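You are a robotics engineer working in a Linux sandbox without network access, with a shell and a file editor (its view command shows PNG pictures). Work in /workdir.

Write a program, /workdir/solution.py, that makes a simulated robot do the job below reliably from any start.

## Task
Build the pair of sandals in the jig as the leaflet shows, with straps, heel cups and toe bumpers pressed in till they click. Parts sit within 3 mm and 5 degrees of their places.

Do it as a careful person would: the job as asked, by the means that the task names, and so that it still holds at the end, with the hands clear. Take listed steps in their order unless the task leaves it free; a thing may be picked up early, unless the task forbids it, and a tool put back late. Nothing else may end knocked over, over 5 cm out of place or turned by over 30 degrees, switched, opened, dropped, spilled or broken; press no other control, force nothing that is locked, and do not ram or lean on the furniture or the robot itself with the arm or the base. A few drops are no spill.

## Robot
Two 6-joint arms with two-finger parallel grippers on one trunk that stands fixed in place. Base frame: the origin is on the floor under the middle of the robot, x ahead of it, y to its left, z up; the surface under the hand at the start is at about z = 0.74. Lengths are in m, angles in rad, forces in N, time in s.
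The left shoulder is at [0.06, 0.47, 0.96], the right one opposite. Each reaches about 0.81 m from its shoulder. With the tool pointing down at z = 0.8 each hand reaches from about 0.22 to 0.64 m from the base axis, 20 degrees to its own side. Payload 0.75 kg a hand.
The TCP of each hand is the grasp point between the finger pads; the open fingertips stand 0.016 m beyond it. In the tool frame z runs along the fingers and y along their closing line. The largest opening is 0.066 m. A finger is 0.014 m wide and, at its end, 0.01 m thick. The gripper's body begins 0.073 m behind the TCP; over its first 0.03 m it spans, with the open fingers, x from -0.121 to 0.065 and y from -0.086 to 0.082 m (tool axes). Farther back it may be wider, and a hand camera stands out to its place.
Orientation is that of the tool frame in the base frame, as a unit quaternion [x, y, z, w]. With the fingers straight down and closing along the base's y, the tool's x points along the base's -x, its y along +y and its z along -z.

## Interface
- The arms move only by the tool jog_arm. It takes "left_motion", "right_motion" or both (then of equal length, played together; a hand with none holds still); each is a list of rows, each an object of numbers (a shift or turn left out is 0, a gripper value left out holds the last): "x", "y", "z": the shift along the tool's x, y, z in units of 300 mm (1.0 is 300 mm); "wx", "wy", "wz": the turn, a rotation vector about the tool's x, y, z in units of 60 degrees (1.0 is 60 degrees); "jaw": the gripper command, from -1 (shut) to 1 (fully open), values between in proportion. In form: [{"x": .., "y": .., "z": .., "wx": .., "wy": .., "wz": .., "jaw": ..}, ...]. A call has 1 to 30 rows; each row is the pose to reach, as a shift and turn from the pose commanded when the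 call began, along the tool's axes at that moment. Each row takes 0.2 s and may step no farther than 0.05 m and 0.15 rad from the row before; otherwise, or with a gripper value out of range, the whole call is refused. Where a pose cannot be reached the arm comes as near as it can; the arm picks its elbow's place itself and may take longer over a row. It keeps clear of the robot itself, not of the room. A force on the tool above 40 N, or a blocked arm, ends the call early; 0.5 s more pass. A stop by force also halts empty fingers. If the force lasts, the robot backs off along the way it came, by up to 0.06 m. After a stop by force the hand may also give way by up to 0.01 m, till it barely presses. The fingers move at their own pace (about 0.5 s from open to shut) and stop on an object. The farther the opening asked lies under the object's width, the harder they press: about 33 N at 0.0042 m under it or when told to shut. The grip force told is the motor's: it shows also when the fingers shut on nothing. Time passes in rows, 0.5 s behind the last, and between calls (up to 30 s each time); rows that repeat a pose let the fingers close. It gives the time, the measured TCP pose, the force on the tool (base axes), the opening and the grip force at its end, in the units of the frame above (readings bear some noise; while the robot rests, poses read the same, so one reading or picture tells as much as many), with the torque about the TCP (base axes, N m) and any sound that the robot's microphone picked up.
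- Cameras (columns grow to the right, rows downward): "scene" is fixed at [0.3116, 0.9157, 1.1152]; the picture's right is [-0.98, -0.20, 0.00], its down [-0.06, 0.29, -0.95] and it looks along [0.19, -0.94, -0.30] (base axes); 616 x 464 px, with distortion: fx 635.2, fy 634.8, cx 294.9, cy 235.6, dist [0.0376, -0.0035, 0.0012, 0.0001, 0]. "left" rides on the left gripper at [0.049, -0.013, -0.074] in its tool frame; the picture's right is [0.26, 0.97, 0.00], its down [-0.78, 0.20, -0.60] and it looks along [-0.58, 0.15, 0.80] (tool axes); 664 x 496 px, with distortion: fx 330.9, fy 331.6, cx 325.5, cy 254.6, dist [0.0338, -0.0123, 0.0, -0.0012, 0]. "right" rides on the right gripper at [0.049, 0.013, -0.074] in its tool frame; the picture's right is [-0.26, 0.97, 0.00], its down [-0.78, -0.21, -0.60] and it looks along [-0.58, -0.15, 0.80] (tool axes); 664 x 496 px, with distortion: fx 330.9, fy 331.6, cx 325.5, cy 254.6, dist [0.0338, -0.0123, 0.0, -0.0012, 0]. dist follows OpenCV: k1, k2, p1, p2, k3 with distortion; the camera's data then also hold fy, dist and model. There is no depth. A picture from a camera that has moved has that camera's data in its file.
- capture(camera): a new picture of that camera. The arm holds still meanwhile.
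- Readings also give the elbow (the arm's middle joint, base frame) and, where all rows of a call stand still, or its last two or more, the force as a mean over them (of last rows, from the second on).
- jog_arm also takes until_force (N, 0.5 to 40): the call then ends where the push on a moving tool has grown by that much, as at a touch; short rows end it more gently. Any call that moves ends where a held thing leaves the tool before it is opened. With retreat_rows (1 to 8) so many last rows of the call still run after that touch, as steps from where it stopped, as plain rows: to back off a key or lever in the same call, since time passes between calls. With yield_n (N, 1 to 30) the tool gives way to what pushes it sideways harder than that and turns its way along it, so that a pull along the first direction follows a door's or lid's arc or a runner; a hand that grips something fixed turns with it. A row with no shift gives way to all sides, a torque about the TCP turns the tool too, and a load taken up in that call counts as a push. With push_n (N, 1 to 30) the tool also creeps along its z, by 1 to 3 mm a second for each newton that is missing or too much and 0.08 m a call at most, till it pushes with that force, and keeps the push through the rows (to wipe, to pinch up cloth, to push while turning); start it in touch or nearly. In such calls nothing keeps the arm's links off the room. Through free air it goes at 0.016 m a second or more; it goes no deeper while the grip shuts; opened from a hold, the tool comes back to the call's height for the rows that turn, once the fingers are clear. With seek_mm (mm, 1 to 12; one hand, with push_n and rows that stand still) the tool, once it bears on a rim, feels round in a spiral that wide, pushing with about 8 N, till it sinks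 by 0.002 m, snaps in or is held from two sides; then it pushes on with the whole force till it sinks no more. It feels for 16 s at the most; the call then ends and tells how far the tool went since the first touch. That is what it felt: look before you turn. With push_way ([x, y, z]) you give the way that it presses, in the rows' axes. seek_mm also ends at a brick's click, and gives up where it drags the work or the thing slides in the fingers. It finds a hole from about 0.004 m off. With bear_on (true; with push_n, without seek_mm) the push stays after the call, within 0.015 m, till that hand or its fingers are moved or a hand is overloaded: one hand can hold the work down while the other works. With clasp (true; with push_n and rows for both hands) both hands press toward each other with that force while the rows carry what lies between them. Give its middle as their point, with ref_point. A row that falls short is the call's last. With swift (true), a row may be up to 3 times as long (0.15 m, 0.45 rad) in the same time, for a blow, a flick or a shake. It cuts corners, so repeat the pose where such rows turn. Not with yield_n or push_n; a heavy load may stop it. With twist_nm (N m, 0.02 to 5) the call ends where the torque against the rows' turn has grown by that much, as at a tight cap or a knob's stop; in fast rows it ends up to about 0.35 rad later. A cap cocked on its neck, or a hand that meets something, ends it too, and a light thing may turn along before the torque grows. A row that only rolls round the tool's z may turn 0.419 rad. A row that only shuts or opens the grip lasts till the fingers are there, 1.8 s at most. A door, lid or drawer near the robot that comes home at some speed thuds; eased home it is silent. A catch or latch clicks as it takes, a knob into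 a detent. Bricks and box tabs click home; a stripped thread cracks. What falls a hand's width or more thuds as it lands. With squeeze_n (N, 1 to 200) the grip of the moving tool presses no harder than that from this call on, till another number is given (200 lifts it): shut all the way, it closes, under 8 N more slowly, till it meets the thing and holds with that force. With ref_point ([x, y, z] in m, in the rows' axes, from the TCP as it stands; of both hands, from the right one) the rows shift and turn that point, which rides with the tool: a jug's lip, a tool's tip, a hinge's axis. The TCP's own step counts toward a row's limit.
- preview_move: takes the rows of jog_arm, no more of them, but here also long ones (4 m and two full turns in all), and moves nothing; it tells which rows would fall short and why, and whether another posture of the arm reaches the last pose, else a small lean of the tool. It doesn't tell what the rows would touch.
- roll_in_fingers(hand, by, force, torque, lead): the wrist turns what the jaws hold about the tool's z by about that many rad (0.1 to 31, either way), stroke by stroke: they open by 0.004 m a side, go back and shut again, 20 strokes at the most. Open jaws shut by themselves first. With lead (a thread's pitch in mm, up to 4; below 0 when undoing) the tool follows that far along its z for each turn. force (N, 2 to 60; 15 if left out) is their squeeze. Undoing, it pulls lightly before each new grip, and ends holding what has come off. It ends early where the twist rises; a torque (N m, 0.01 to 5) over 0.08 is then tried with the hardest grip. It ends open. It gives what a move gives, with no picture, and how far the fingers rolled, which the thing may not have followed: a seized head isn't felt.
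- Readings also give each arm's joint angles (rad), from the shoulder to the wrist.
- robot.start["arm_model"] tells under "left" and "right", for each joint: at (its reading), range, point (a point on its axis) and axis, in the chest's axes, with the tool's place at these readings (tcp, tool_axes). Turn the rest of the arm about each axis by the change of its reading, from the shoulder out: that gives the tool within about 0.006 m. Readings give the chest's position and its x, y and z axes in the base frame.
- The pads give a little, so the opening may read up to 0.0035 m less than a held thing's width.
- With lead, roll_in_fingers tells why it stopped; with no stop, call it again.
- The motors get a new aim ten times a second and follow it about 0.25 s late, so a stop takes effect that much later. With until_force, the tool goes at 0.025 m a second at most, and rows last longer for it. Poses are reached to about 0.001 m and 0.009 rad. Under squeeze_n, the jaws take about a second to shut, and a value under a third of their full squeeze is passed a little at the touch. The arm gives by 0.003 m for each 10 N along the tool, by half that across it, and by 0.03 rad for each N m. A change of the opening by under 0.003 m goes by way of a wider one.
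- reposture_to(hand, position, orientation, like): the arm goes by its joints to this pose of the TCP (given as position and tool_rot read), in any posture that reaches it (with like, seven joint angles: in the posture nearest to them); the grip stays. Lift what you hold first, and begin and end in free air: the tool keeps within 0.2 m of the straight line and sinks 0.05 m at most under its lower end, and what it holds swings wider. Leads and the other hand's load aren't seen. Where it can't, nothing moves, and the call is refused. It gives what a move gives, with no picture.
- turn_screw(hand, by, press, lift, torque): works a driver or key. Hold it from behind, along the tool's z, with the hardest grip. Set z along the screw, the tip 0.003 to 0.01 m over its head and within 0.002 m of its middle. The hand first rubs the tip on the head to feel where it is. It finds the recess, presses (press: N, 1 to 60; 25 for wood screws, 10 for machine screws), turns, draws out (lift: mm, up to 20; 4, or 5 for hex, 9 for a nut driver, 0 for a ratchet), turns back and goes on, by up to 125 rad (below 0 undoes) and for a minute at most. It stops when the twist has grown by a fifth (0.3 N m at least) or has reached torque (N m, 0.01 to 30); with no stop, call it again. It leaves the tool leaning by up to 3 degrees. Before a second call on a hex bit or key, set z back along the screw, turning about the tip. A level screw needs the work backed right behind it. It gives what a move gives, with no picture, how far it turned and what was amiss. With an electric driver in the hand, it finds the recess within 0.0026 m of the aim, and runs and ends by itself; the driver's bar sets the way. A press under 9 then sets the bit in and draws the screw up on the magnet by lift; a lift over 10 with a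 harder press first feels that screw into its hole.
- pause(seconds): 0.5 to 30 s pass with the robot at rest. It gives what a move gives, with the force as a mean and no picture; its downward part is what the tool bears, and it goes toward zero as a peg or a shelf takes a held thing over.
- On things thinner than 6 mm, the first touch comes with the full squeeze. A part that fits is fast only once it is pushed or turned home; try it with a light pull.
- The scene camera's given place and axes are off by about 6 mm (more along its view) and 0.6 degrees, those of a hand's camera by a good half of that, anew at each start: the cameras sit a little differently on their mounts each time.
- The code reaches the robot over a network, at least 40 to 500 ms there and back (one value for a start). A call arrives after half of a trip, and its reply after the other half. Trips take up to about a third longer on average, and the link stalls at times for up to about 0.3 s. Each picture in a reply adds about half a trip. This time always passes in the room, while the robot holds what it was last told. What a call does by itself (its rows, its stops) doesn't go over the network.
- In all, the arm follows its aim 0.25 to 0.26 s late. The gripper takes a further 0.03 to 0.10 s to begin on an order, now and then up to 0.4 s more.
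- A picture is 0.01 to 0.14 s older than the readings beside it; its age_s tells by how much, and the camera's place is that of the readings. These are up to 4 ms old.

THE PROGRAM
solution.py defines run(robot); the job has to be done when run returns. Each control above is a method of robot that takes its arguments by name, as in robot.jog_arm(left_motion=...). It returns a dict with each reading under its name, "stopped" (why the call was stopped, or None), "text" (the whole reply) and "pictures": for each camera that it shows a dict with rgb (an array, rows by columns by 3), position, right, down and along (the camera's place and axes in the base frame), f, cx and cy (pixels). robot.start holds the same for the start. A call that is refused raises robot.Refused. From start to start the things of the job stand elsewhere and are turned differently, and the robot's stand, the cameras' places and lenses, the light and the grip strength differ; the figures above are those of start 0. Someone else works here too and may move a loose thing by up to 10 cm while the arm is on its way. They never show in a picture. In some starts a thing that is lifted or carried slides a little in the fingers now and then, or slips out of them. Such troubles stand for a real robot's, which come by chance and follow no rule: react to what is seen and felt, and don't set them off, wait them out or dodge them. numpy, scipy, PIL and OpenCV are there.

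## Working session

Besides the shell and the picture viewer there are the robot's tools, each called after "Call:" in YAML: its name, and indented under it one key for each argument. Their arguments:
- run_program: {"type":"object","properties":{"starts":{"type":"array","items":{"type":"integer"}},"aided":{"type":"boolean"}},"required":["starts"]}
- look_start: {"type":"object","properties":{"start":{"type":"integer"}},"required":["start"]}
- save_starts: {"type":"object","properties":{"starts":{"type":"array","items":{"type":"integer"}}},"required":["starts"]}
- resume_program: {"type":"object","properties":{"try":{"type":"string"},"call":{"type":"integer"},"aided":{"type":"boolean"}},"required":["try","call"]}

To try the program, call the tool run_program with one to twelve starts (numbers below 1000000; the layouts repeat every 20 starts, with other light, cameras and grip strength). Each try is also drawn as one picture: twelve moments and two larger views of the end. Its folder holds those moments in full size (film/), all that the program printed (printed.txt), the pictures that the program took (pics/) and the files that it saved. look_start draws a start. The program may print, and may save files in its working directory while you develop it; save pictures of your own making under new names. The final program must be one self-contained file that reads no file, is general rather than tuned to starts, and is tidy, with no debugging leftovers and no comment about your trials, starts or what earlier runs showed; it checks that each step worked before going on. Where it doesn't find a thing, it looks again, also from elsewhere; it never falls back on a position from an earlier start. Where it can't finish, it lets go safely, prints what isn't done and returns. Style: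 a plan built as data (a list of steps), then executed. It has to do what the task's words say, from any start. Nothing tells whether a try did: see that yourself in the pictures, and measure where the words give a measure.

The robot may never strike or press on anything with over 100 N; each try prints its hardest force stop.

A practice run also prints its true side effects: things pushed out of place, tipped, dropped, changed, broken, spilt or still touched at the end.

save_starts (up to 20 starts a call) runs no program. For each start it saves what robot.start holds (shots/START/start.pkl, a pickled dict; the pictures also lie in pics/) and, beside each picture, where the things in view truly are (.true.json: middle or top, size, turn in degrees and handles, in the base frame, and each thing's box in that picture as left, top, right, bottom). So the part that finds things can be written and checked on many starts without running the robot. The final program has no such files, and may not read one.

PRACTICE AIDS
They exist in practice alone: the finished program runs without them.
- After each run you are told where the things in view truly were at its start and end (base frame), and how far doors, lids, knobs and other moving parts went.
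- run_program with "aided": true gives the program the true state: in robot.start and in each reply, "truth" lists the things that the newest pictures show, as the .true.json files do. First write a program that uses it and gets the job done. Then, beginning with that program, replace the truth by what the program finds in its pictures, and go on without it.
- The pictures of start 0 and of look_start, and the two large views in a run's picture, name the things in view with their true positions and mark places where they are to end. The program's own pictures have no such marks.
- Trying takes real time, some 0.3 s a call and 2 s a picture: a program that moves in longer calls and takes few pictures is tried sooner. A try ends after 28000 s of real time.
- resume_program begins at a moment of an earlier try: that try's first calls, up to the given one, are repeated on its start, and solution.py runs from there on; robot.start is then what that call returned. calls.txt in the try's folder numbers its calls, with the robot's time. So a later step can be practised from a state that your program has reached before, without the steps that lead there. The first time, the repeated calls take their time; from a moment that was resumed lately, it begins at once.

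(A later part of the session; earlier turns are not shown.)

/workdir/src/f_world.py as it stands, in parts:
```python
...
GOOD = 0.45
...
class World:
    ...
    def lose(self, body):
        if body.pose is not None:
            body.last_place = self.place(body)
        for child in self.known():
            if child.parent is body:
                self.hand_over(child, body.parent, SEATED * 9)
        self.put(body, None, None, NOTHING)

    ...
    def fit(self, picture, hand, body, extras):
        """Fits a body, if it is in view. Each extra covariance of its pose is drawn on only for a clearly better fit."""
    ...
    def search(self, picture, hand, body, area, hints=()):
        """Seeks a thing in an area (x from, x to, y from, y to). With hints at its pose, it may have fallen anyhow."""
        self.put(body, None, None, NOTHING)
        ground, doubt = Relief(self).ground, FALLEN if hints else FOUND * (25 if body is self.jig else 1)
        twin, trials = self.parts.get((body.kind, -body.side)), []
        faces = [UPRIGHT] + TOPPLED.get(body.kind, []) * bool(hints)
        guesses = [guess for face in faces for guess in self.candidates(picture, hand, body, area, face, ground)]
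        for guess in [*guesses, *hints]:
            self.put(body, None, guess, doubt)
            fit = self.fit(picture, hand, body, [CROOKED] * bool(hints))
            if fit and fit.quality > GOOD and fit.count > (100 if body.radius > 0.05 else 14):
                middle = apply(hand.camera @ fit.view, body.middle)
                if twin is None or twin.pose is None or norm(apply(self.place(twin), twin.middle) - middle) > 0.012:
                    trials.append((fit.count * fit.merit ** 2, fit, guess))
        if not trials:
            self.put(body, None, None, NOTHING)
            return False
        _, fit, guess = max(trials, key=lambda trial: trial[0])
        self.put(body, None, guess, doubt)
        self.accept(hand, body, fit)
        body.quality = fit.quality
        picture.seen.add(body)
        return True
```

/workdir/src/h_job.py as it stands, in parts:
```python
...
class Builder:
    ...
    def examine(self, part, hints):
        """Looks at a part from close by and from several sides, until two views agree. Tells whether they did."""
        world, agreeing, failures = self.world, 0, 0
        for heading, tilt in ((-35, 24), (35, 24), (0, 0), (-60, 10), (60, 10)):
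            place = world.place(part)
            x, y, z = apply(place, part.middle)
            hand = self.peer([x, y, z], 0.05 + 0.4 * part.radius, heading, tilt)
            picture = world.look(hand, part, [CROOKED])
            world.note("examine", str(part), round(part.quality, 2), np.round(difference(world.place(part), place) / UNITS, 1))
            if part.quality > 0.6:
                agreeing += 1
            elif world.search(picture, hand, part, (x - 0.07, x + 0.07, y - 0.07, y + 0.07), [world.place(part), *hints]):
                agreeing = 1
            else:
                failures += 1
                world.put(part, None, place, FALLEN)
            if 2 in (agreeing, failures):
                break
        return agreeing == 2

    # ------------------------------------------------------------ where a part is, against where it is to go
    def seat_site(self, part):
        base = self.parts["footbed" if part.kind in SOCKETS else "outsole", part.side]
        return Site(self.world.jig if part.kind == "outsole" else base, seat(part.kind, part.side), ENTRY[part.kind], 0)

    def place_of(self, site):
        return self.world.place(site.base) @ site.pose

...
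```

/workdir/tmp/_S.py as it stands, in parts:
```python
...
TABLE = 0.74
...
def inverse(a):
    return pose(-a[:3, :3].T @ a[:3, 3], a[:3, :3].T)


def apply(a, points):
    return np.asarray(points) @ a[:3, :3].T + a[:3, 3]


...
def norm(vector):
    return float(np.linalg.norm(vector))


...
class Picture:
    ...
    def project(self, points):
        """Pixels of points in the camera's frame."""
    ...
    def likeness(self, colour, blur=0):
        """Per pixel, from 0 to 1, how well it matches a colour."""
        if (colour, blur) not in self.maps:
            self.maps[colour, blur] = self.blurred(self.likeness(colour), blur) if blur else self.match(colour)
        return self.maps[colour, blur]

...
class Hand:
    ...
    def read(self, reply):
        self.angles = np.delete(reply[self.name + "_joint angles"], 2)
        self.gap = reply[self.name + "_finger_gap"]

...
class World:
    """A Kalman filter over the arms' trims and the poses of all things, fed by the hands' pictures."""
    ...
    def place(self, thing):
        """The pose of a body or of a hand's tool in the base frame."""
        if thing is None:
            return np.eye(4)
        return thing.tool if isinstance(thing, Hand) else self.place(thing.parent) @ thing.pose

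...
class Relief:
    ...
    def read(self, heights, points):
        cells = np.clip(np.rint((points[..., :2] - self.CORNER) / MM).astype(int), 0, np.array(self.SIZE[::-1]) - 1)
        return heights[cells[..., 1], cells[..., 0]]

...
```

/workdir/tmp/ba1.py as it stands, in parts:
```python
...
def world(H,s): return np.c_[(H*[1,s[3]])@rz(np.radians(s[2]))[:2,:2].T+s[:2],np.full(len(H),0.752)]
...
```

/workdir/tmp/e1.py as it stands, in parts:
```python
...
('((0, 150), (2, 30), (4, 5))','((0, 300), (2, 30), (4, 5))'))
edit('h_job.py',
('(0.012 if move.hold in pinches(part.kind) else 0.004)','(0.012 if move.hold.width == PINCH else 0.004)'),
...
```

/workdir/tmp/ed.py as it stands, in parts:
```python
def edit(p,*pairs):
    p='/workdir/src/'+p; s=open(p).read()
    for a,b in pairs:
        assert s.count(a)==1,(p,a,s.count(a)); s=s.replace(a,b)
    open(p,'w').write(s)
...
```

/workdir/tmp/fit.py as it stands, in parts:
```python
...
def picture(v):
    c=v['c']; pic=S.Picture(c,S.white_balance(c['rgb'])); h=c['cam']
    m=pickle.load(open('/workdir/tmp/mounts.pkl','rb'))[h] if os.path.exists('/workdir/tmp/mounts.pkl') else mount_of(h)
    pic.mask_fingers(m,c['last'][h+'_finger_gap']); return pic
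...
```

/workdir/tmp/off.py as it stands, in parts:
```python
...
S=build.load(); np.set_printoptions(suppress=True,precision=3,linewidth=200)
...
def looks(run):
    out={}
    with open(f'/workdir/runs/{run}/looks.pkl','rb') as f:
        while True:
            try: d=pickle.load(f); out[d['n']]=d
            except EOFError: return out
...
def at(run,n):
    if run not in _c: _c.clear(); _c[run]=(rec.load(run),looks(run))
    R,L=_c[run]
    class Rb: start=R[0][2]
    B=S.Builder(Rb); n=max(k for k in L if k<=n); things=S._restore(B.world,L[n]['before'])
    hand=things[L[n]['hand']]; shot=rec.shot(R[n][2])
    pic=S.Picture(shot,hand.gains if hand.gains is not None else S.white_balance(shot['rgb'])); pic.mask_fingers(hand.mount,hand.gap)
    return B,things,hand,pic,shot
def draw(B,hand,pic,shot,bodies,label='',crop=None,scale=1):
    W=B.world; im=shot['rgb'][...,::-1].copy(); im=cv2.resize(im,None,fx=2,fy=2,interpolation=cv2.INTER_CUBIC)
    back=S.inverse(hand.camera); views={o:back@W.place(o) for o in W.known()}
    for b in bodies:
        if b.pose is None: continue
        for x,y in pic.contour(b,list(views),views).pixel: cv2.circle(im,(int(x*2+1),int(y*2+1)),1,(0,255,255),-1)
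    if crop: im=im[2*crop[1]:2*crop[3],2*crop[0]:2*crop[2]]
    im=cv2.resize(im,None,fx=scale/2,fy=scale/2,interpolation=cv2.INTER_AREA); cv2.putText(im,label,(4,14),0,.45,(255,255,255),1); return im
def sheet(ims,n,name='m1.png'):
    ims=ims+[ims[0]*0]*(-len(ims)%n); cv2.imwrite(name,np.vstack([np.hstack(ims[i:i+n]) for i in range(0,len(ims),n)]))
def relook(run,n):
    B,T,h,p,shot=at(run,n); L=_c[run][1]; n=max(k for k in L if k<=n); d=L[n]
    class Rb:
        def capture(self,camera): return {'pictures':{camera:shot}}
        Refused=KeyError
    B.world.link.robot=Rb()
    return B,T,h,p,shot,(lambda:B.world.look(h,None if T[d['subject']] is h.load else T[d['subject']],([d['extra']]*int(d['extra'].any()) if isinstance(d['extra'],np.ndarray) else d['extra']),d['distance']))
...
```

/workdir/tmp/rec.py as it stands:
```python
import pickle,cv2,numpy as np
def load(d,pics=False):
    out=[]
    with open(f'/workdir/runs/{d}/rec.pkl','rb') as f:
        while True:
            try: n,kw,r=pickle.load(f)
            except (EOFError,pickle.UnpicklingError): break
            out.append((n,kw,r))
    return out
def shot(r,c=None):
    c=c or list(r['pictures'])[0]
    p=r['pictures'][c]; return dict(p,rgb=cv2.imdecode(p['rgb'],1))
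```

```bash
cd /workdir/tmp && cat ../src/d_picture.py && python - <<'E'
from off import *
ims=[]
for n in (7,9,78,82,86,90):
    B,T,h,p,shot=at('027_start25',n)
    ims.append(draw(B,h,p,shot,[T['left shank']],str(n)))
sheet(ims,3)
E
```

```text
# ---------------------------------------------------------------- pictures

HUES = {"red": (357, 11, 0.50, 1.1), "orange": (26, 11, 0.72, 1.1), "cork": (30, 12, 0.33, 0.74),
        "brown": (28, 12, 0.45, 0.90), "yellow": (49, 10, 0.55, 1.1), "green": (140, 27, 0.17, 0.75),
        "teal": (183, 14, 0.45, 1.1), "blue": (214, 13, 0.55, 1.1), "purple": (268, 20, 0.35, 1.1),
        "pink": (335, 15, 0.20, 0.62)}
FINGER = @finger@
Contour = namedtuple("Contour", "point pixel across colour rim doubt")


def ramp(value, zero, one):
    return np.clip((value - zero) / (one - zero), 0, 1)


def sample(image, pixels):
    pixels = pixels.astype(np.float32)
    return cv2.remap(image, pixels[..., 0], pixels[..., 1], cv2.INTER_LINEAR, borderMode=cv2.BORDER_REPLICATE)


def white_balance(rgb):
    """Gains that make the bench, the commonest nearly grey surface, grey."""
    pixels = rgb[::3, ::3].reshape(-1, 3).astype(float)
    pixels = pixels[(pixels.min(1) > 70) & (pixels.max(1) < 245)]
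    gains = np.ones(3)
    for limit in (0.25, 0.12, 0.06):
        balanced = pixels * gains
        grey = pixels[np.ptp(balanced, axis=1) < limit * balanced.max(1)]
        if len(grey) > 100:
            gains = 1 / np.median(grey / grey.mean(1, keepdims=True), 0)
    return gains


def finger_points(gap, side):
    """Corners of one finger in the tool frame: tip (2), outer edge, inner edge, knuckle (2)."""
    return (np.array(FINGER) * MM + [0, gap / 2, 0]) * [1, side, 1]


class Picture:
    def __init__(self, shot, gains):
        self.focus = np.array([shot["f"], shot.get("fy", shot["f"])])
        self.centre = np.array([shot["cx"], shot["cy"]])
        self.distortion = np.array(shot.get("dist", np.zeros(5)), float)
        self.rgb = cv2.GaussianBlur(np.float32(shot["rgb"] * gains), (0, 0), 0.6)
        self.size = np.array(self.rgb.shape[1::-1])
        self.hue, self.saturation, self.value = cv2.split(cv2.cvtColor(self.rgb, cv2.COLOR_RGB2HSV))
        light = self.rgb @ np.float32([0.3, 0.55, 0.15])
        self.channels = np.dstack([light, self.rgb[..., 0] - light, self.rgb[..., 2] - light])
        self.seen = set()
        self.unmask()

    def unmask(self):
        self.clear, self.maps = np.ones(self.hue.shape, np.float32), {}

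    def project(self, points):
        """Pixels of points in the camera's frame."""
        flat = points[..., :2] / np.maximum(points[..., 2:], 1e-3)
        flat = flat / np.maximum(1, np.linalg.norm(flat, axis=-1, keepdims=True) / 2.2)
        k1, k2, p1, p2, k3 = self.distortion
        x, y = flat[..., 0], flat[..., 1]
        r = np.minimum(x * x + y * y, 2.0)
        skew = np.stack([2 * p1 * x * y + p2 * (r + 2 * x * x), p1 * (r + 2 * y * y) + 2 * p2 * x * y], -1)
        return (flat * (1 + r * (k1 + r * (k2 + r * k3)))[..., None] + skew) * self.focus + self.centre

    def slopes(self, points):
        """How the pixels of points change with the points: n x 2 x 3."""
        out = np.zeros((len(points), 2, 3))
        out[:, 0, 0] = out[:, 1, 1] = 1
        out[:, :, 2] = -points[:, :2] / points[:, 2:]
        return out * self.focus[:, None] / points[:, 2:, None]

    def rays(self, pixels):
        flat = (np.reshape(pixels, (-1, 2)) - self.centre) / self.focus
        flat = cv2.undistortPoints(flat[:, None], np.eye(3), self.distortion)[:, 0]
        return np.c_[flat, np.ones(len(flat))]

    def mask_fingers(self, mount, gap):
        covered = np.zeros(self.clear.shape, np.uint8)
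        for side in (1, -1):
            corners = apply(inverse(mount), finger_points(gap, side))
            for chosen in ((0, 1, 2, 3), (1, 3, 4, 5)):
                ends = corners[list(chosen)]
                points = np.concatenate([np.linspace(a, b, 12) for a, b in itertools.combinations(ends, 2)])
                cv2.fillConvexPoly(covered, cv2.convexHull(np.int32(self.project(points))), 1)
        self.clear = np.float32(1 - cv2.dilate(covered, np.ones((7, 7), np.uint8)))
        self.clear[[0, 1, -2, -1]] = self.clear[:, [0, 1, -2, -1]] = 0
        self.maps = {}

    def likeness(self, colour, blur=0):
        """Per pixel, from 0 to 1, how well it matches a colour."""
        if (colour, blur) not in self.maps:
            self.maps[colour, blur] = self.blurred(self.likeness(colour), blur) if blur else self.match(colour)
        return self.maps[colour, blur]

    def blurred(self, image, blur):
        weight = cv2.GaussianBlur(self.clear, (0, 0), blur)
        return cv2.GaussianBlur(image * self.clear, (0, 0), blur) / np.maximum(weight, 0.05)

    def match(self, colour):
        if colour in HUES:
            hue, spread, least, most = HUES[colour]
            off = abs((self.hue - hue + 180) % 360 - 180)
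            return (ramp(off, 1.4 * spread, 0.8 * spread) * ramp(self.saturation, least - 0.08, least + 0.04)
                    * ramp(self.saturation, most + 0.08, most - 0.02) * ramp(self.value, 12, 30))
        grey = (self.saturation < 0.15) & (self.clear > 0) & (self.value > 70)
        bench = np.median(self.value[grey]) if grey.sum() > 500 else 150
        if colour == "black":
            tint = self.saturation - 3 / (self.value + 1)
            return ramp(self.value, 0.6 * bench, 0.4 * bench) * ramp(tint, 0.22, 0.14)
        pale = ramp(self.saturation, 0.3, 0.17) * ramp(self.value, 40, 65)
        return pale * (ramp(self.value, 0.9 * bench, min(1.3 * bench, 250)) * 0.6 + 0.4) if colour == "white" else pale

    def contour(self, body, bodies, views, spacing=4.0):
        """The edge points of a body that can be seen; views holds each body's pose in the camera's frame."""
        view = views[body]
        eye = inverse(view)[:3, 3]
        distance = max(norm(np.clip(eye, *body.box) - eye), 0.06)
        edges = body.edges(eye, min(spacing * distance / self.focus[0] / MM, 4.0))
        points = apply(view, edges.point)
        pixels = self.project(points)
        keep = np.flatnonzero((points[:, 2] > 0.02) & np.all((pixels > 3) & (pixels < self.size - 4), 1))
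        keep = keep[self.clear[pixels[keep, 1].astype(int), pixels[keep, 0].astype(int)] > 0]
        for other in bodies:
            back = inverse(views[other])
            if len(keep) and self.may_hide(other, views[other], points[keep]):
                keep = keep[~other.hides(back[:3, 3], apply(back, points[keep]))]
        slopes = self.slopes(points[keep])
        along, outward = (np.einsum("nij,nj->ni", slopes, v[keep] @ view[:3, :3].T) for v in (edges.tangent, edges.normal))
        across = unit(along[:, ::-1] * [1, -1])
        across *= np.where(np.sum(across * outward, 1) < 0, -1, 1)[:, None]
        doubt = np.hypot(0.35, edges.doubt[keep] * self.focus[0] / points[keep, 2])
        return Contour(edges.point[keep], pixels[keep], across, edges.colour[keep], edges.rim[keep], doubt)

    @staticmethod
    def may_hide(body, view, points):
        middle = apply(view, body.middle)
        along = np.clip(points @ middle / np.sum(points * points, 1), 0, 1)
        return np.linalg.norm(along[:, None] * points - middle, axis=1).min() < body.radius

    def find_edges(self, contour, reach):
        """How far (px) along its normal each contour point meets a fitting edge, and how clear that is (0: none)."""
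        count = len(contour.pixel)
        if not count:
            return np.zeros(0), np.zeros(0)
        steps = np.arange(-2 * int(reach) - 7, 2 * int(reach) + 8) / 2
        pixels = contour.pixel[:, None] + steps[:, None] * contour.across[:, None]
        profile, clear = sample(self.channels, pixels), sample(self.clear, pixels)
        own = np.zeros(clear.shape, np.float32)
        for colour in set(contour.colour):
            chosen = contour.colour == colour
            own[chosen] = sample(self.likeness(colour), pixels[chosen])

        def at(values, offset):
            return values[:, 6 + offset:values.shape[1] - 6 + offset]

        change = at(profile, -2) - at(profile, 2)
        tint = np.linalg.norm(change * np.float32([0.5, 1.3, 1.3]), axis=2)
        white, black, peg = (contour.colour[:, None] == colour for colour in ("white", "black", "peg"))
        by_light = white | black | contour.rim[:, None]
        strength = np.where(by_light, np.where(black, -1, 1) * change[..., 0], tint)
        inside, outside = (at(own, -4) + at(own, -6)) / 2, np.minimum(at(own, 4), at(own, 6))
        score = np.sqrt(np.maximum(strength, 0)) * inside * np.where(by_light, 1, 1 - np.where(peg, 0.7, 0.9) * outside)
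        score *= (at(clear, -3) > 0.99) & (at(clear, 3) > 0.99) & (strength > 7)
        peak = (strength[:, 1:-1] >= strength[:, :-2]) & (strength[:, 1:-1] > strength[:, 2:])
        places, score = steps[7:-7], score[:, 1:-1] * peak
        best = np.argmax(score * np.exp(-(places / reach) ** 2), 1)
        rows = np.arange(count)
        before, top, after = (strength[rows, best + k] for k in range(3))
        fine = 0.25 * (before - after) / np.minimum(before - 2 * top + after, -1e-3)
        return places[best] + np.clip(fine, -0.25, 0.25), ramp(score[rows, best], 0.8, 4.0)

    def agreement(self, contour, pixels, blur):
        """For many placings of a contour (m x n x 2), how far its colours lie inside it rather than outside."""
        total = np.zeros(len(pixels))
        for colour in set(contour.colour) - {"peg", "brown"}:
            chosen = contour.colour == colour
            step, at = blur * contour.across[chosen], pixels[:, chosen]
            image = self.likeness(colour, blur * 0.7)
            total += np.sum((sample(image, at - step) - sample(image, at + step)) * sample(self.clear, at), 1)
        return total
```

View /workdir/tmp/m1.png

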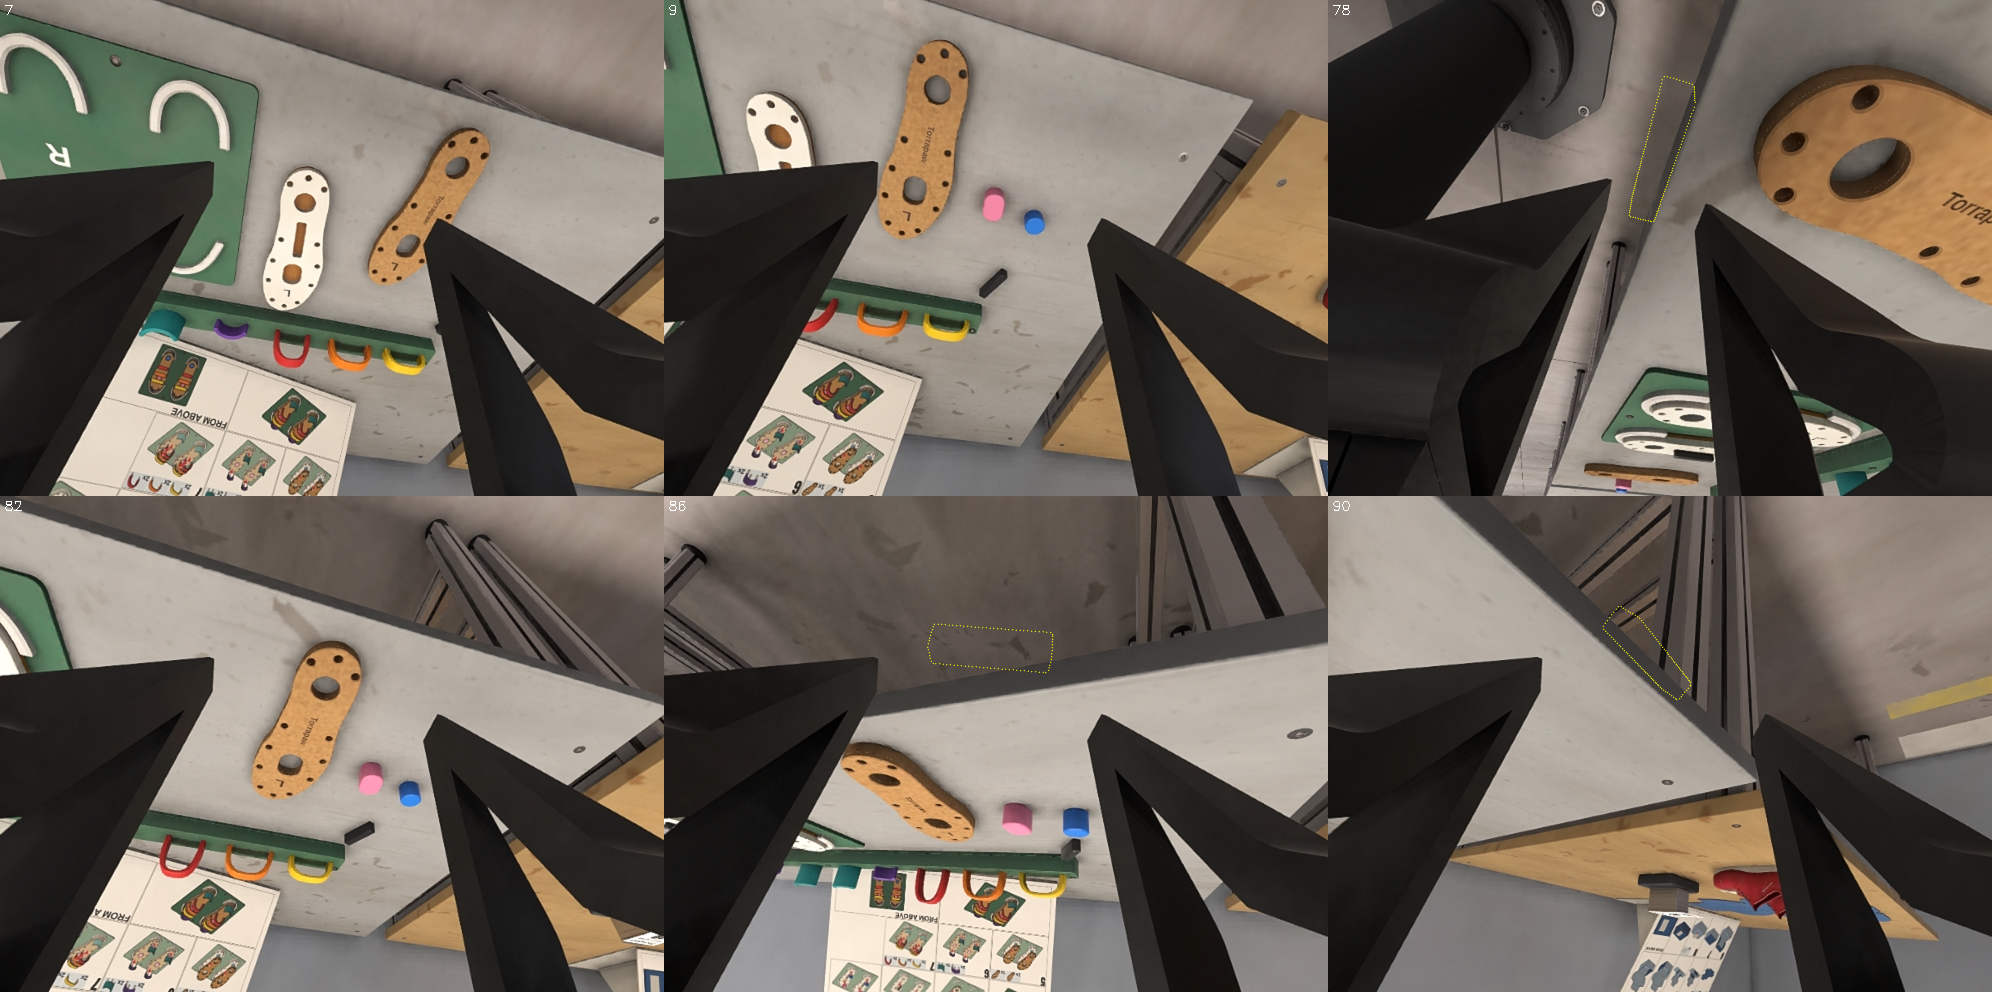

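```bash
cd /workdir/tmp && cat > t30.py <<'E'
from off import *
import glob
S.World.note=lambda *a:None
def spill(p,view,body):
    inside=np.zeros(p.clear.shape,np.uint8)
    cv2.fillConvexPoly(inside,cv2.convexHull(np.int32(p.project(S.apply(view,body.points)))),1)
    like=np.uint8(p.likeness('black',1)*p.clear>0.5)
    n,lab=cv2.connectedComponents(like|inside)
    vis=(inside*p.clear).sum()
    return (np.isin(lab,np.unique(lab[inside>0]))&(inside==0)).sum()/max(vis,1),(like*inside).sum()/max(vis,1)
for d in sorted(glob.glob('/workdir/runs/027_start*')):
    run=d.split('/')[-1]; L=looks(run); out=[]
    for n,l in L.items():
        if l['caller'] in('survey',) and n in (9,13) or l['subject'] and 'shank' in l['subject'] and l['caller'] in ('sight','examine','put'):
            B,T,h,p,shot,go=relook(run,n); pic=go()
            part=T[l['subject'] or h.name+' shank']
            if part.pose is None: continue
            out.append('%s:%.2f/%.1f/%.2f'%(l['caller'][0],part.quality,*spill(pic,S.inverse(h.camera)@B.world.place(part),part)))
    print(run[4:],*out)
E
time python t30.py
```

```text
start22 s:0.94/0.0/0.64 s:0.58/0.1/0.92 p:0.81/0.0/0.88 s:0.65/0.2/0.95 p:0.86/0.0/0.89
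start23 s:0.67/0.1/0.93 p:0.86/0.1/0.90 s:0.65/0.0/0.93 p:0.81/0.0/0.88
start25 s:0.00/0.0/0.00 s:0.52/0.4/0.94 p:0.82/0.1/0.88 s:0.32/0.2/0.11 e:0.57/0.1/0.29 e:0.40/4.6/0.67 e:0.32/2.7/0.42 e:0.00/2.2/0.03 e:0.39/0.5/0.60 e:0.14/0.0/0.00 e:0.04/0.9/0.18 e:0.43/0.1/0.16 e:0.09/0.2/0.06 e:0.44/0.3/0.53 e:0.74/5.4/0.91 e:0.77/2.4/0.91 e:0.73/6.8/0.93 e:0.76/2.5/0.84 s:0.00/0.0/0.00 e:0.72/6.9/0.93 e:0.83/2.4/0.92 e:0.82/8.2/0.93 e:0.74/2.3/0.89 e:0.32/3.2/0.43 e:0.63/4.9/0.86 e:0.00/0.0/0.00 e:0.02/0.7/0.13 e:0.10/2.5/0.16 e:0.10/0.2/0.04 e:0.49/0.3/0.69 e:0.00/25.4/1.00 e:0.42/2.3/0.57 e:0.35/1.8/0.37 e:0.36/1.2/0.42 e:0.48/0.1/0.19 e:0.71/4.2/0.94 e:0.49/2.2/0.18 e:0.42/8.5/0.52 e:0.74/5.9/0.93 s:0.31/8.4/0.67 e:0.38/4.6/0.86 e:0.38/1.0/0.23 e:0.52/7.2/0.45 e:0.81/4.9/0.93 e:0.50/7.1/0.89 e:0.57/2.1/0.87 s:0.41/0.0/0.07
start27 s:0.87/0.0/0.76 s:0.53/0.4/0.93 p:0.93/0.1/0.92 s:0.69/0.2/0.94 p:0.89/0.0/0.87
start30 s:0.64/0.1/0.93 p:0.91/0.0/0.84 s:0.63/0.1/0.94 p:0.90/0.0/0.85
start31 s:0.61/0.4/0.92 p:0.82/0.0/0.90 s:0.64/0.1/0.96 p:0.89/0.0/0.87
start34 s:0.92/0.0/0.65 s:0.60/0.3/0.95 p:0.91/0.0/0.85 s:0.66/0.2/0.96 p:0.76/0.0/0.88
start35 s:0.60/0.2/0.93 p:0.87/0.0/0.90 s:0.72/0.1/0.94 p:0.89/0.0/0.92
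start36 s:0.58/0.2/0.92 p:0.81/0.0/0.88 s:0.78/0.2/0.95 p:0.78/0.0/0.90
start37 s:0.96/0.0/0.71 s:0.55/0.4/0.94 p:0.86/0.0/0.87 e:0.85/0.0/0.66 e:0.87/0.0/0.79 s:0.66/0.3/0.97 p:0.88/0.0/0.92
start38 s:0.69/0.1/0.91 p:0.80/0.0/0.89 s:0.67/0.1/0.97 p:0.88/0.0/0.86
start39 s:0.97/0.0/0.80 s:0.55/0.1/0.82 p:0.90/0.0/0.77 s:0.56/0.1/0.82 p:0.83/0.0/0.81
real	1m33.323s
user	1m32.238s
sys	0m1.386s
```

```bash
cd /workdir/tmp && python - <<'E'
from ed import edit
edit('d_picture.py',('''    def contour(self, body, bodies, views, spacing=4.0):''','''    def shows_lone_black(self, points):
        """Tells whether black fills the outline of these points and ends there, as the bench's dark edges do not."""
        inside = np.zeros(self.clear.shape, np.uint8)
        cv2.fillConvexPoly(inside, cv2.convexHull(np.int32(self.project(points))), 1)
        black = np.uint8(self.likeness("black", 1) * self.clear > 0.5)
        labels, area = cv2.connectedComponents(black | inside)[1], np.sum(inside * self.clear)
        beyond = np.isin(labels, labels[inside > 0]) & (inside == 0)
        return np.sum(black * inside) > 0.5 * area and beyond.sum() < 1.2 * area

    def contour(self, body, bodies, views, spacing=4.0):'''))
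edit('f_world.py',('''            if fit and fit.quality > GOOD and fit.count > (100 if body.radius > 0.05 else 14):
                middle = apply(hand.camera @ fit.view, body.middle)
                if twin is None or twin.pose is None or norm(apply(self.place(twin), twin.middle) - middle) > 0.012:
                    trials.append((fit.count * fit.merit ** 2, fit, guess))
''','''            if fit is None or fit.quality < GOOD or fit.count < (100 if body.radius > 0.05 else 14):
                continue
            if body.kind == "shank" and not picture.shows_lone_black(apply(fit.view, body.points)):
                continue
            middle = apply(hand.camera @ fit.view, body.middle)
            if twin is None or twin.pose is None or norm(apply(self.place(twin), twin.middle) - middle) > 0.012:
                trials.append((fit.count * fit.merit ** 2, fit, guess))
'''))
edit('h_job.py',('''        return agreeing == 2
''','''        return agreeing == 2 and apply(world.place(part), part.points)[:, 2].min() > TABLE - 0.006
'''))
E
cat > t31.py <<'E'
from off import *
import glob
S.World.note=lambda *a:None
for d in sorted(glob.glob('/workdir/runs/027_start*')):
    run=d.split('/')[-1]; L=looks(run); out=[]
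    for n,l in L.items():
        if l['caller'] in('survey',) or run=='027_start25' and l['caller']=='locate':
            B,T,h,p,shot,go=relook(run,n); W=B.world
            part=T[h.name+' shank'] if l['caller']=='survey' else T['left shank']; W.lose(part); pic=go()
            area = (0.26, 0.62, *sorted(W.midline + h.side * np.array([0.11, 0.57])))
            ok=W.search(pic,h,part,area,[] if l['caller']=='survey' else [B.place_of(B.seat_site(part))])
            out.append('%d:'%n+(str(np.round(W.place(part)[:2,3]*1000).astype(int))+'%.2f'%part.quality if ok else '-'))
    print(run[4:],*out)
E
time python t31.py
```

```text
start22 7:- 9:[569 312]0.95 11:[569 312]0.94 13:[569 312]0.94 15:- 17:[ 545 -470]0.97 19:[ 547 -470]0.95
start23 7:- 9:[511 400]0.97 11:- 13:[ 547 -481]0.96
start25 7:- 9:[588 365]0.99 11:- 13:[ 553 -477]0.95 82:[591 363]0.99 104:- 127:[589 365]0.98 134:[594 361]0.93 144:- 146:[593 363]0.94 153:- 160:[588 364]0.99 171:[588 364]0.98 193:- 195:[589 365]0.96 215:[587 365]0.98 235:- 248:[587 363]0.92
start27 7:- 9:[549 352]0.93 11:[ 558 -452]0.86 13:[ 569 -450]0.88
start30 16:- 18:[605 367]0.98 20:- 22:[ 486 -489]0.95
start31 16:[560 304]0.98 18:[555 308]0.94 20:[ 593 -368]0.93 22:[ 596 -368]0.92
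start34 7:- 9:[549 340]0.97 11:[ 567 -479]0.86 13:[ 573 -480]0.93
start35 7:- 9:[570 386]0.95 11:- 13:[ 539 -440]0.90
start36 7:- 9:[521 375]0.98 11:- 13:[ 547 -430]0.94
start37 7:- 9:[542 359]0.94 11:[ 514 -417]0.94 13:[ 516 -417]0.97
start38 16:[582 361]0.91 18:[577 364]0.96 20:- 22:[ 494 -442]0.96
start39 7:[410 358]0.99 9:[415 359]0.97 11:- 13:[ 536 -457]0.96
real	1m39.952s
user	1m38.687s
sys	0m1.393s
```

```bash
cd /workdir && cat tmp/sum.py | head -30; python tmp/sum.py 027 | cut -c1-220 | head -60
```

```text
# per step: calls, reaches, hovers, blocked, sounds, presses
import sys,re,glob
for f in sorted(sum([glob.glob(f'/workdir/runs/{a}*/log.txt') for a in sys.argv[1:]],[])):
    out=[]
    for b in open(f).read().split('== STEP ')[1:]:
        name=b.split('\n')[0].split(); c=lambda w:len(re.findall(w,b))
        if name[0] not in('fit','check'): continue
        t=''.join(w[:2] for w in name[1:-1] or ['CHECK'])+('L' if name[-1]=='1' else 'R')
        x=[f'{k}{c(w)}' for k,w,m in (('r',r'\] reach',2),('h',r'\] hover',2),('B',r'\] blocked',0),('pop','None pop',0),('P',r'\] press',0),('plan',r'\] plan',1),('loc',r'\] located',0),('T','Trouble',0),('INJ','INJECT',0),('F','force on',0),('R','REACH',0),('miss',r'check .* False',0)) if c(w)>m]
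        if x: out.append(t+':'+','.join(x))
    print(f.split('/')[-2],*out)
027_start22 ouL:loc1,T1 shL:r3 hecuR:plan2,loc1 foL:r3,plan2,loc1,T1 tobuL:r3 mistL:pop1,P1 mistR:pop1,P1 instR:r4,pop1,P1
027_start23 ouR:r4,plan2,loc1 shL:h3,B1 hecuL:r3 tobuR:pop1,P1 mistL:pop1,P1 instL:pop3,P12,loc1 tostR:r3 mistR:r3,pop1,P1 instR:r4
027_start25 shR:r4 shL:plan4,loc8,T6,R3
027_start27 shR:r3 CHL:r4,plan3,loc2,miss1 hecuL:h3 tobuR:pop1,P3 instR:r3
027_start30 ouR:r3 bacuL:r4,h3,plan4,loc2 foL:h4 hecuR:pop1,P1 hecuL:r3 tobuR:pop1,P1 tobuL:r3 tostR:r3 instR:r5
027_start31 bacuL:r4,h3,plan4,loc2 tobuL:pop1,P5 instL:r3,pop1,P1 tostR:r4
027_start34 shL:h6,B3 tobuR:r3 mistL:r4,pop1,P1 instL:h3
027_start35 ouL:h3,plan2,loc1 hecuR:r3 hecuL:r3 tobuR:r3,pop1,P1 tostL:pop1,P4 tostR:pop1,P1 mistR:pop1,P1 instR:r3
027_start36 tobuR:r3,pop1,P3 tostL:h3,B2 mistL:pop1,P1 instL:pop2,P5
027_start37 shR:loc1 hecuL:r3 tobuR:r4,pop1,P1 tobuL:pop1,P7 mistL:h3,pop2,P5 instL:pop1,P1 mistR:r3,h4,pop1,P2
027_start38 tobuL:pop1,P2
027_start39 bacuL:h3 hecuL:r4 instL:h3
```

```bash
cd /workdir && awk '/STEP fit instep strap 1/{f=1} /STEP fit toe strap -1/{f=0} f' runs/027_start23/log.txt | grep -v "reach\b\|draw" | cut -c1-150 | head -90
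```

```text
[377] == STEP fit instep strap 1
[377] plan left instep strap left [ 0  0 14 48  0  0] (26, 0) cost 17 start 9 end 9 site 0 1
[379] seen 0.83 [-0.  0.  0. -0.  0. -0.]
[382] gap 0.0476 0.048
[383] held 0.76 [-0.9  0.  -1.   0.1  0.   0.6]
[396] hover 3 [ 0.2  0.3 18.3 -0.1  0.8  0.1] 0.78
[397] sink 13.03 1.5 [ 0.7  0.4 11.7  0.2  0.4 -0.2] 6
   !! [398] None snap  [-3.0, 4.4, 9.1] [-0.5, -0.6, -0.9]
[398] sink 0 5 [ 1.1 -0.4  1.3 -0.1 -0.1 -0.1] 7
   !! [399] None pop  [-0.8, 0.3, -2.4] [0.6, 0.3, 0.4]
[400] placed left instep strap [ 0.3 -0.4  1.  -0.2 -0.1  0.5] 0.74 6
[403] press left instep strap 0.77 [ 0.1 -1.6  8.5]
[404] press left instep strap 0.77 [-0.4  1.1  5.8]
   !! [405] None snap  [-4.2, 5.8, 7.7] [-0.6, 0.3, 0.8]
[405]   pushed 5 [-0.5  1.4 -0.3] 7
   !! [406] None pop  [-1.0, -0.1, -2.6] [0.7, -0.4, -0.6]
[409] press left middle strap 0.75 [-0.3 -0.9  3.7]
[410]   pushed 5 [-0.  -0.   0.4] 6
   !! [411] None pop  [-5.5, 4.8, 2.9] [-0.4, -0.3, -0.4]
[411]   pushed 10 [-2.7  0.7 -0.7] 5
   !! [412] None snap  [-8.5, 7.9, 18.0] [-0.8, 0.4, 0.1]
[412]   pushed 16 [-0.1  0.5 -0.8] 6
[413]   pushed 22 [-0.2  1.  -0.6] 6
[417] press left toe strap 0.78 [-0.3 -1.1  8.1]
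[418]   pushed 5 [-0.7 -0.2  0.2] 6
[419]   pushed 10 [-0.6  0.1 -0.3] 6
[420]   pushed 16 [ 1.2 -0.5  0.8] 6
[421]   pushed 22 [-1.2  3.  -0.9] 6
[426] press left heel cup 0.89 [-0.9  0.   7.2]
[427]   pushed 5 [-0.  -0.1  0.2] 6
[428]   pushed 10 [ 0.7 -0.3  0.7] 6
[429]   pushed 16 [-0.3  0.8 -0.4] 6
[430]   pushed 22 [0.8 0.5 0.1] 6
[434] press left toe bumper 0.9 [-2.3  0.4  2.6]
[435] press left toe bumper 0.9 [0.9 0.3 9.6]
[436]   pushed 5 [ 0.8 -1.7  0.8] 6
[437]   pushed 10 [0.9 0.9 1.2] 6
[438]   pushed 16 [ 1.  -0.7  1.2] 6
[439]   pushed 22 [1.2 1.  1.3] 6
[445] press right heel cup 0.87 [-0.5 -1.6  5.6]
[446] press right heel cup 0.87 [ 0.4 -0.2  6.4]
[447]   pushed 5 [-0.4 -1.1 -0.9] 6
[448]   pushed 10 [-0.8 -0.4 -0.7] 6
[449]   pushed 16 [-0.5 -0.8 -0.6] 6
[450]   pushed 22 [-0.7 -0.5  0.3] 6
[454] press right toe bumper 0.89 [-1.4  0.3  6.3]
[455] press right toe bumper 0.89 [-1.6 -0.9  4.7]
[456] press right toe bumper 0.89 [-1.2 -0.9  2.8]
[457]   pushed 5 [0.5 0.8 0.9] 6
[458]   pushed 10 [1.  0.3 0.6] 6
[459]   pushed 16 [ 0.8 -0.9  1.4] 6
[460]   pushed 22 [ 2.1  0.5 -0.5] 6
[466] examine left instep strap 0.87 [-0.2 -0.2  0.3 -0.2  0.   0.2]
[468] examine left instep strap 0.88 [-0.  -0.   0.1 -0.2 -0.1 -0.4]
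[468] located left instep strap True [0.4634 0.0163 0.7695] [ 0. -0.  1.]
```

```bash
cd /workdir && grep -h '!!' runs/02[0147]_*/log.txt | sed 's/.*\] None //; s/^\(.*\) \[.*\] \[.*$/\1/' | cut -c1-40 | grep -v '^\s*!!' | sort | uniq -c | sort -rn | head; python - <<'E'
import glob,re
for f in sorted(glob.glob('/workdir/runs/02[47]_*/log.txt')):
    out=[]
    for b in open(f).read().split('== STEP ')[1:]:
        if 'None pop' not in b and '] press' not in b: continue
        name=b.split('\n')[0].split(); s=''
        for l in b.split('\n'):
            if 'None snap' in l: s+='S'
            elif 'None pop' in l: s+='!'
            elif '] sink' in l: s+='s'
            elif '] placed' in l: s+='|'
            elif '] press' in l:
                w=l.split(); t=' '+w[2][0]+w[3][:2]+':'
                if not s.endswith(t): s+=t
            elif 'pushed' in l: s+='p'
            elif 'located' in l: s+=' LOC'
        out.append(''.join(w[:2] for w in name[1:-1])+('L' if name[-1]=='1' else 'R')+'='+s)
    print(f.split('/')[-2],' ; '.join(out))
E
```

```text
    523 snap 
     88 pop 
      6 None REACH
      5 pop, snap 
      1 thud, thud 
024_start20 tobuR=sSs!| rto:Sp ; mistL=sSs!| lmi:Sp ; instL=sSs!| lin:Sp
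024_start21 tobuR=sSs!| rto:Sp
024_start23 tostL=sSs!| lto:Sp
024_start24 tostL=ssSs!| lto:Sp ; mistR=sSs!| rmi:Sp
024_start26 mistL=sSs!| lmi:Sp ; instR=sSs!| rin:Sp
024_start27 tostL=sSs!| lto:Sp ; mistR=sSs!| rmi:Sp
024_start28 
024_start29 tobuR=sSs!| rto:Sp ; tostL=ssSs!| lto:Sp
024_start30 tobuL=ss!sSs| lto:pppp rto:pppp lhe:Sp ; mistL=sSs!| lmi:Sp ; instL=sSs!| lin:Sp
024_start32 
024_start33 hecuR=sss| rhe:Sp ; tobuL=sSs!| lto:Sp ; tostL=sSs!| lto:Sp ; mistL=ssSs!| lmi:Sp ; instL=s!ss| lin:pppp lmi:pppp lto:Sp
024_start35 
027_start22 mistL=ssSs!| lmi:Sp ; mistR=sSs!| rmi:Sp ; instR=sSs!| rin:Sp
027_start23 tobuR=sSs!| rto:Sp ; mistL=sSs!| lmi:Sp ; instL=sSs!| lin:Sp! lmi:p!pSpp lto:pppp lhe:pppp lto:pppp rhe:pppp rto:pppp LOC ; mistR=sSs!| rmi:Sp
027_start25 
027_start27 tobuR=sSs!| rto:Sp
027_start30 hecuR=sSs!| rhe:Sp ; tobuR=sSs!| rto:Sp
027_start31 tobuL=ss!sSs| lto:pppp rto:pppp lhe:Sp ; instL=sSs!| lin:Sp
027_start34 mistL=sSs!| lmi:Sp
027_start35 tobuR=sSs!| rto:Sp ; tostL=sSs!| lto:Sp ; tostR=sSs!| rto:Sp ; mistR=sSs!| rmi:Sp
027_start36 tobuR=s!ss| rto:pppp rhe:Sp ; mistL=sSs!| lmi:Sp ; instL=s!s!s| lin:Sp lmi:pppp lto:Sp
027_start37 tobuR=sSs!| rto:Sp ; tobuL=s!sSs| lto:pppp rto:pppp lhe:Sp ; mistL=s!ss!| lmi:Sp lto:Sp ; instL=sSs!| lin:Sp ; mistR=sSs!| rmi:Sp
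027_start38 tobuL=sSs!| lto:Sp
027_start39 
```

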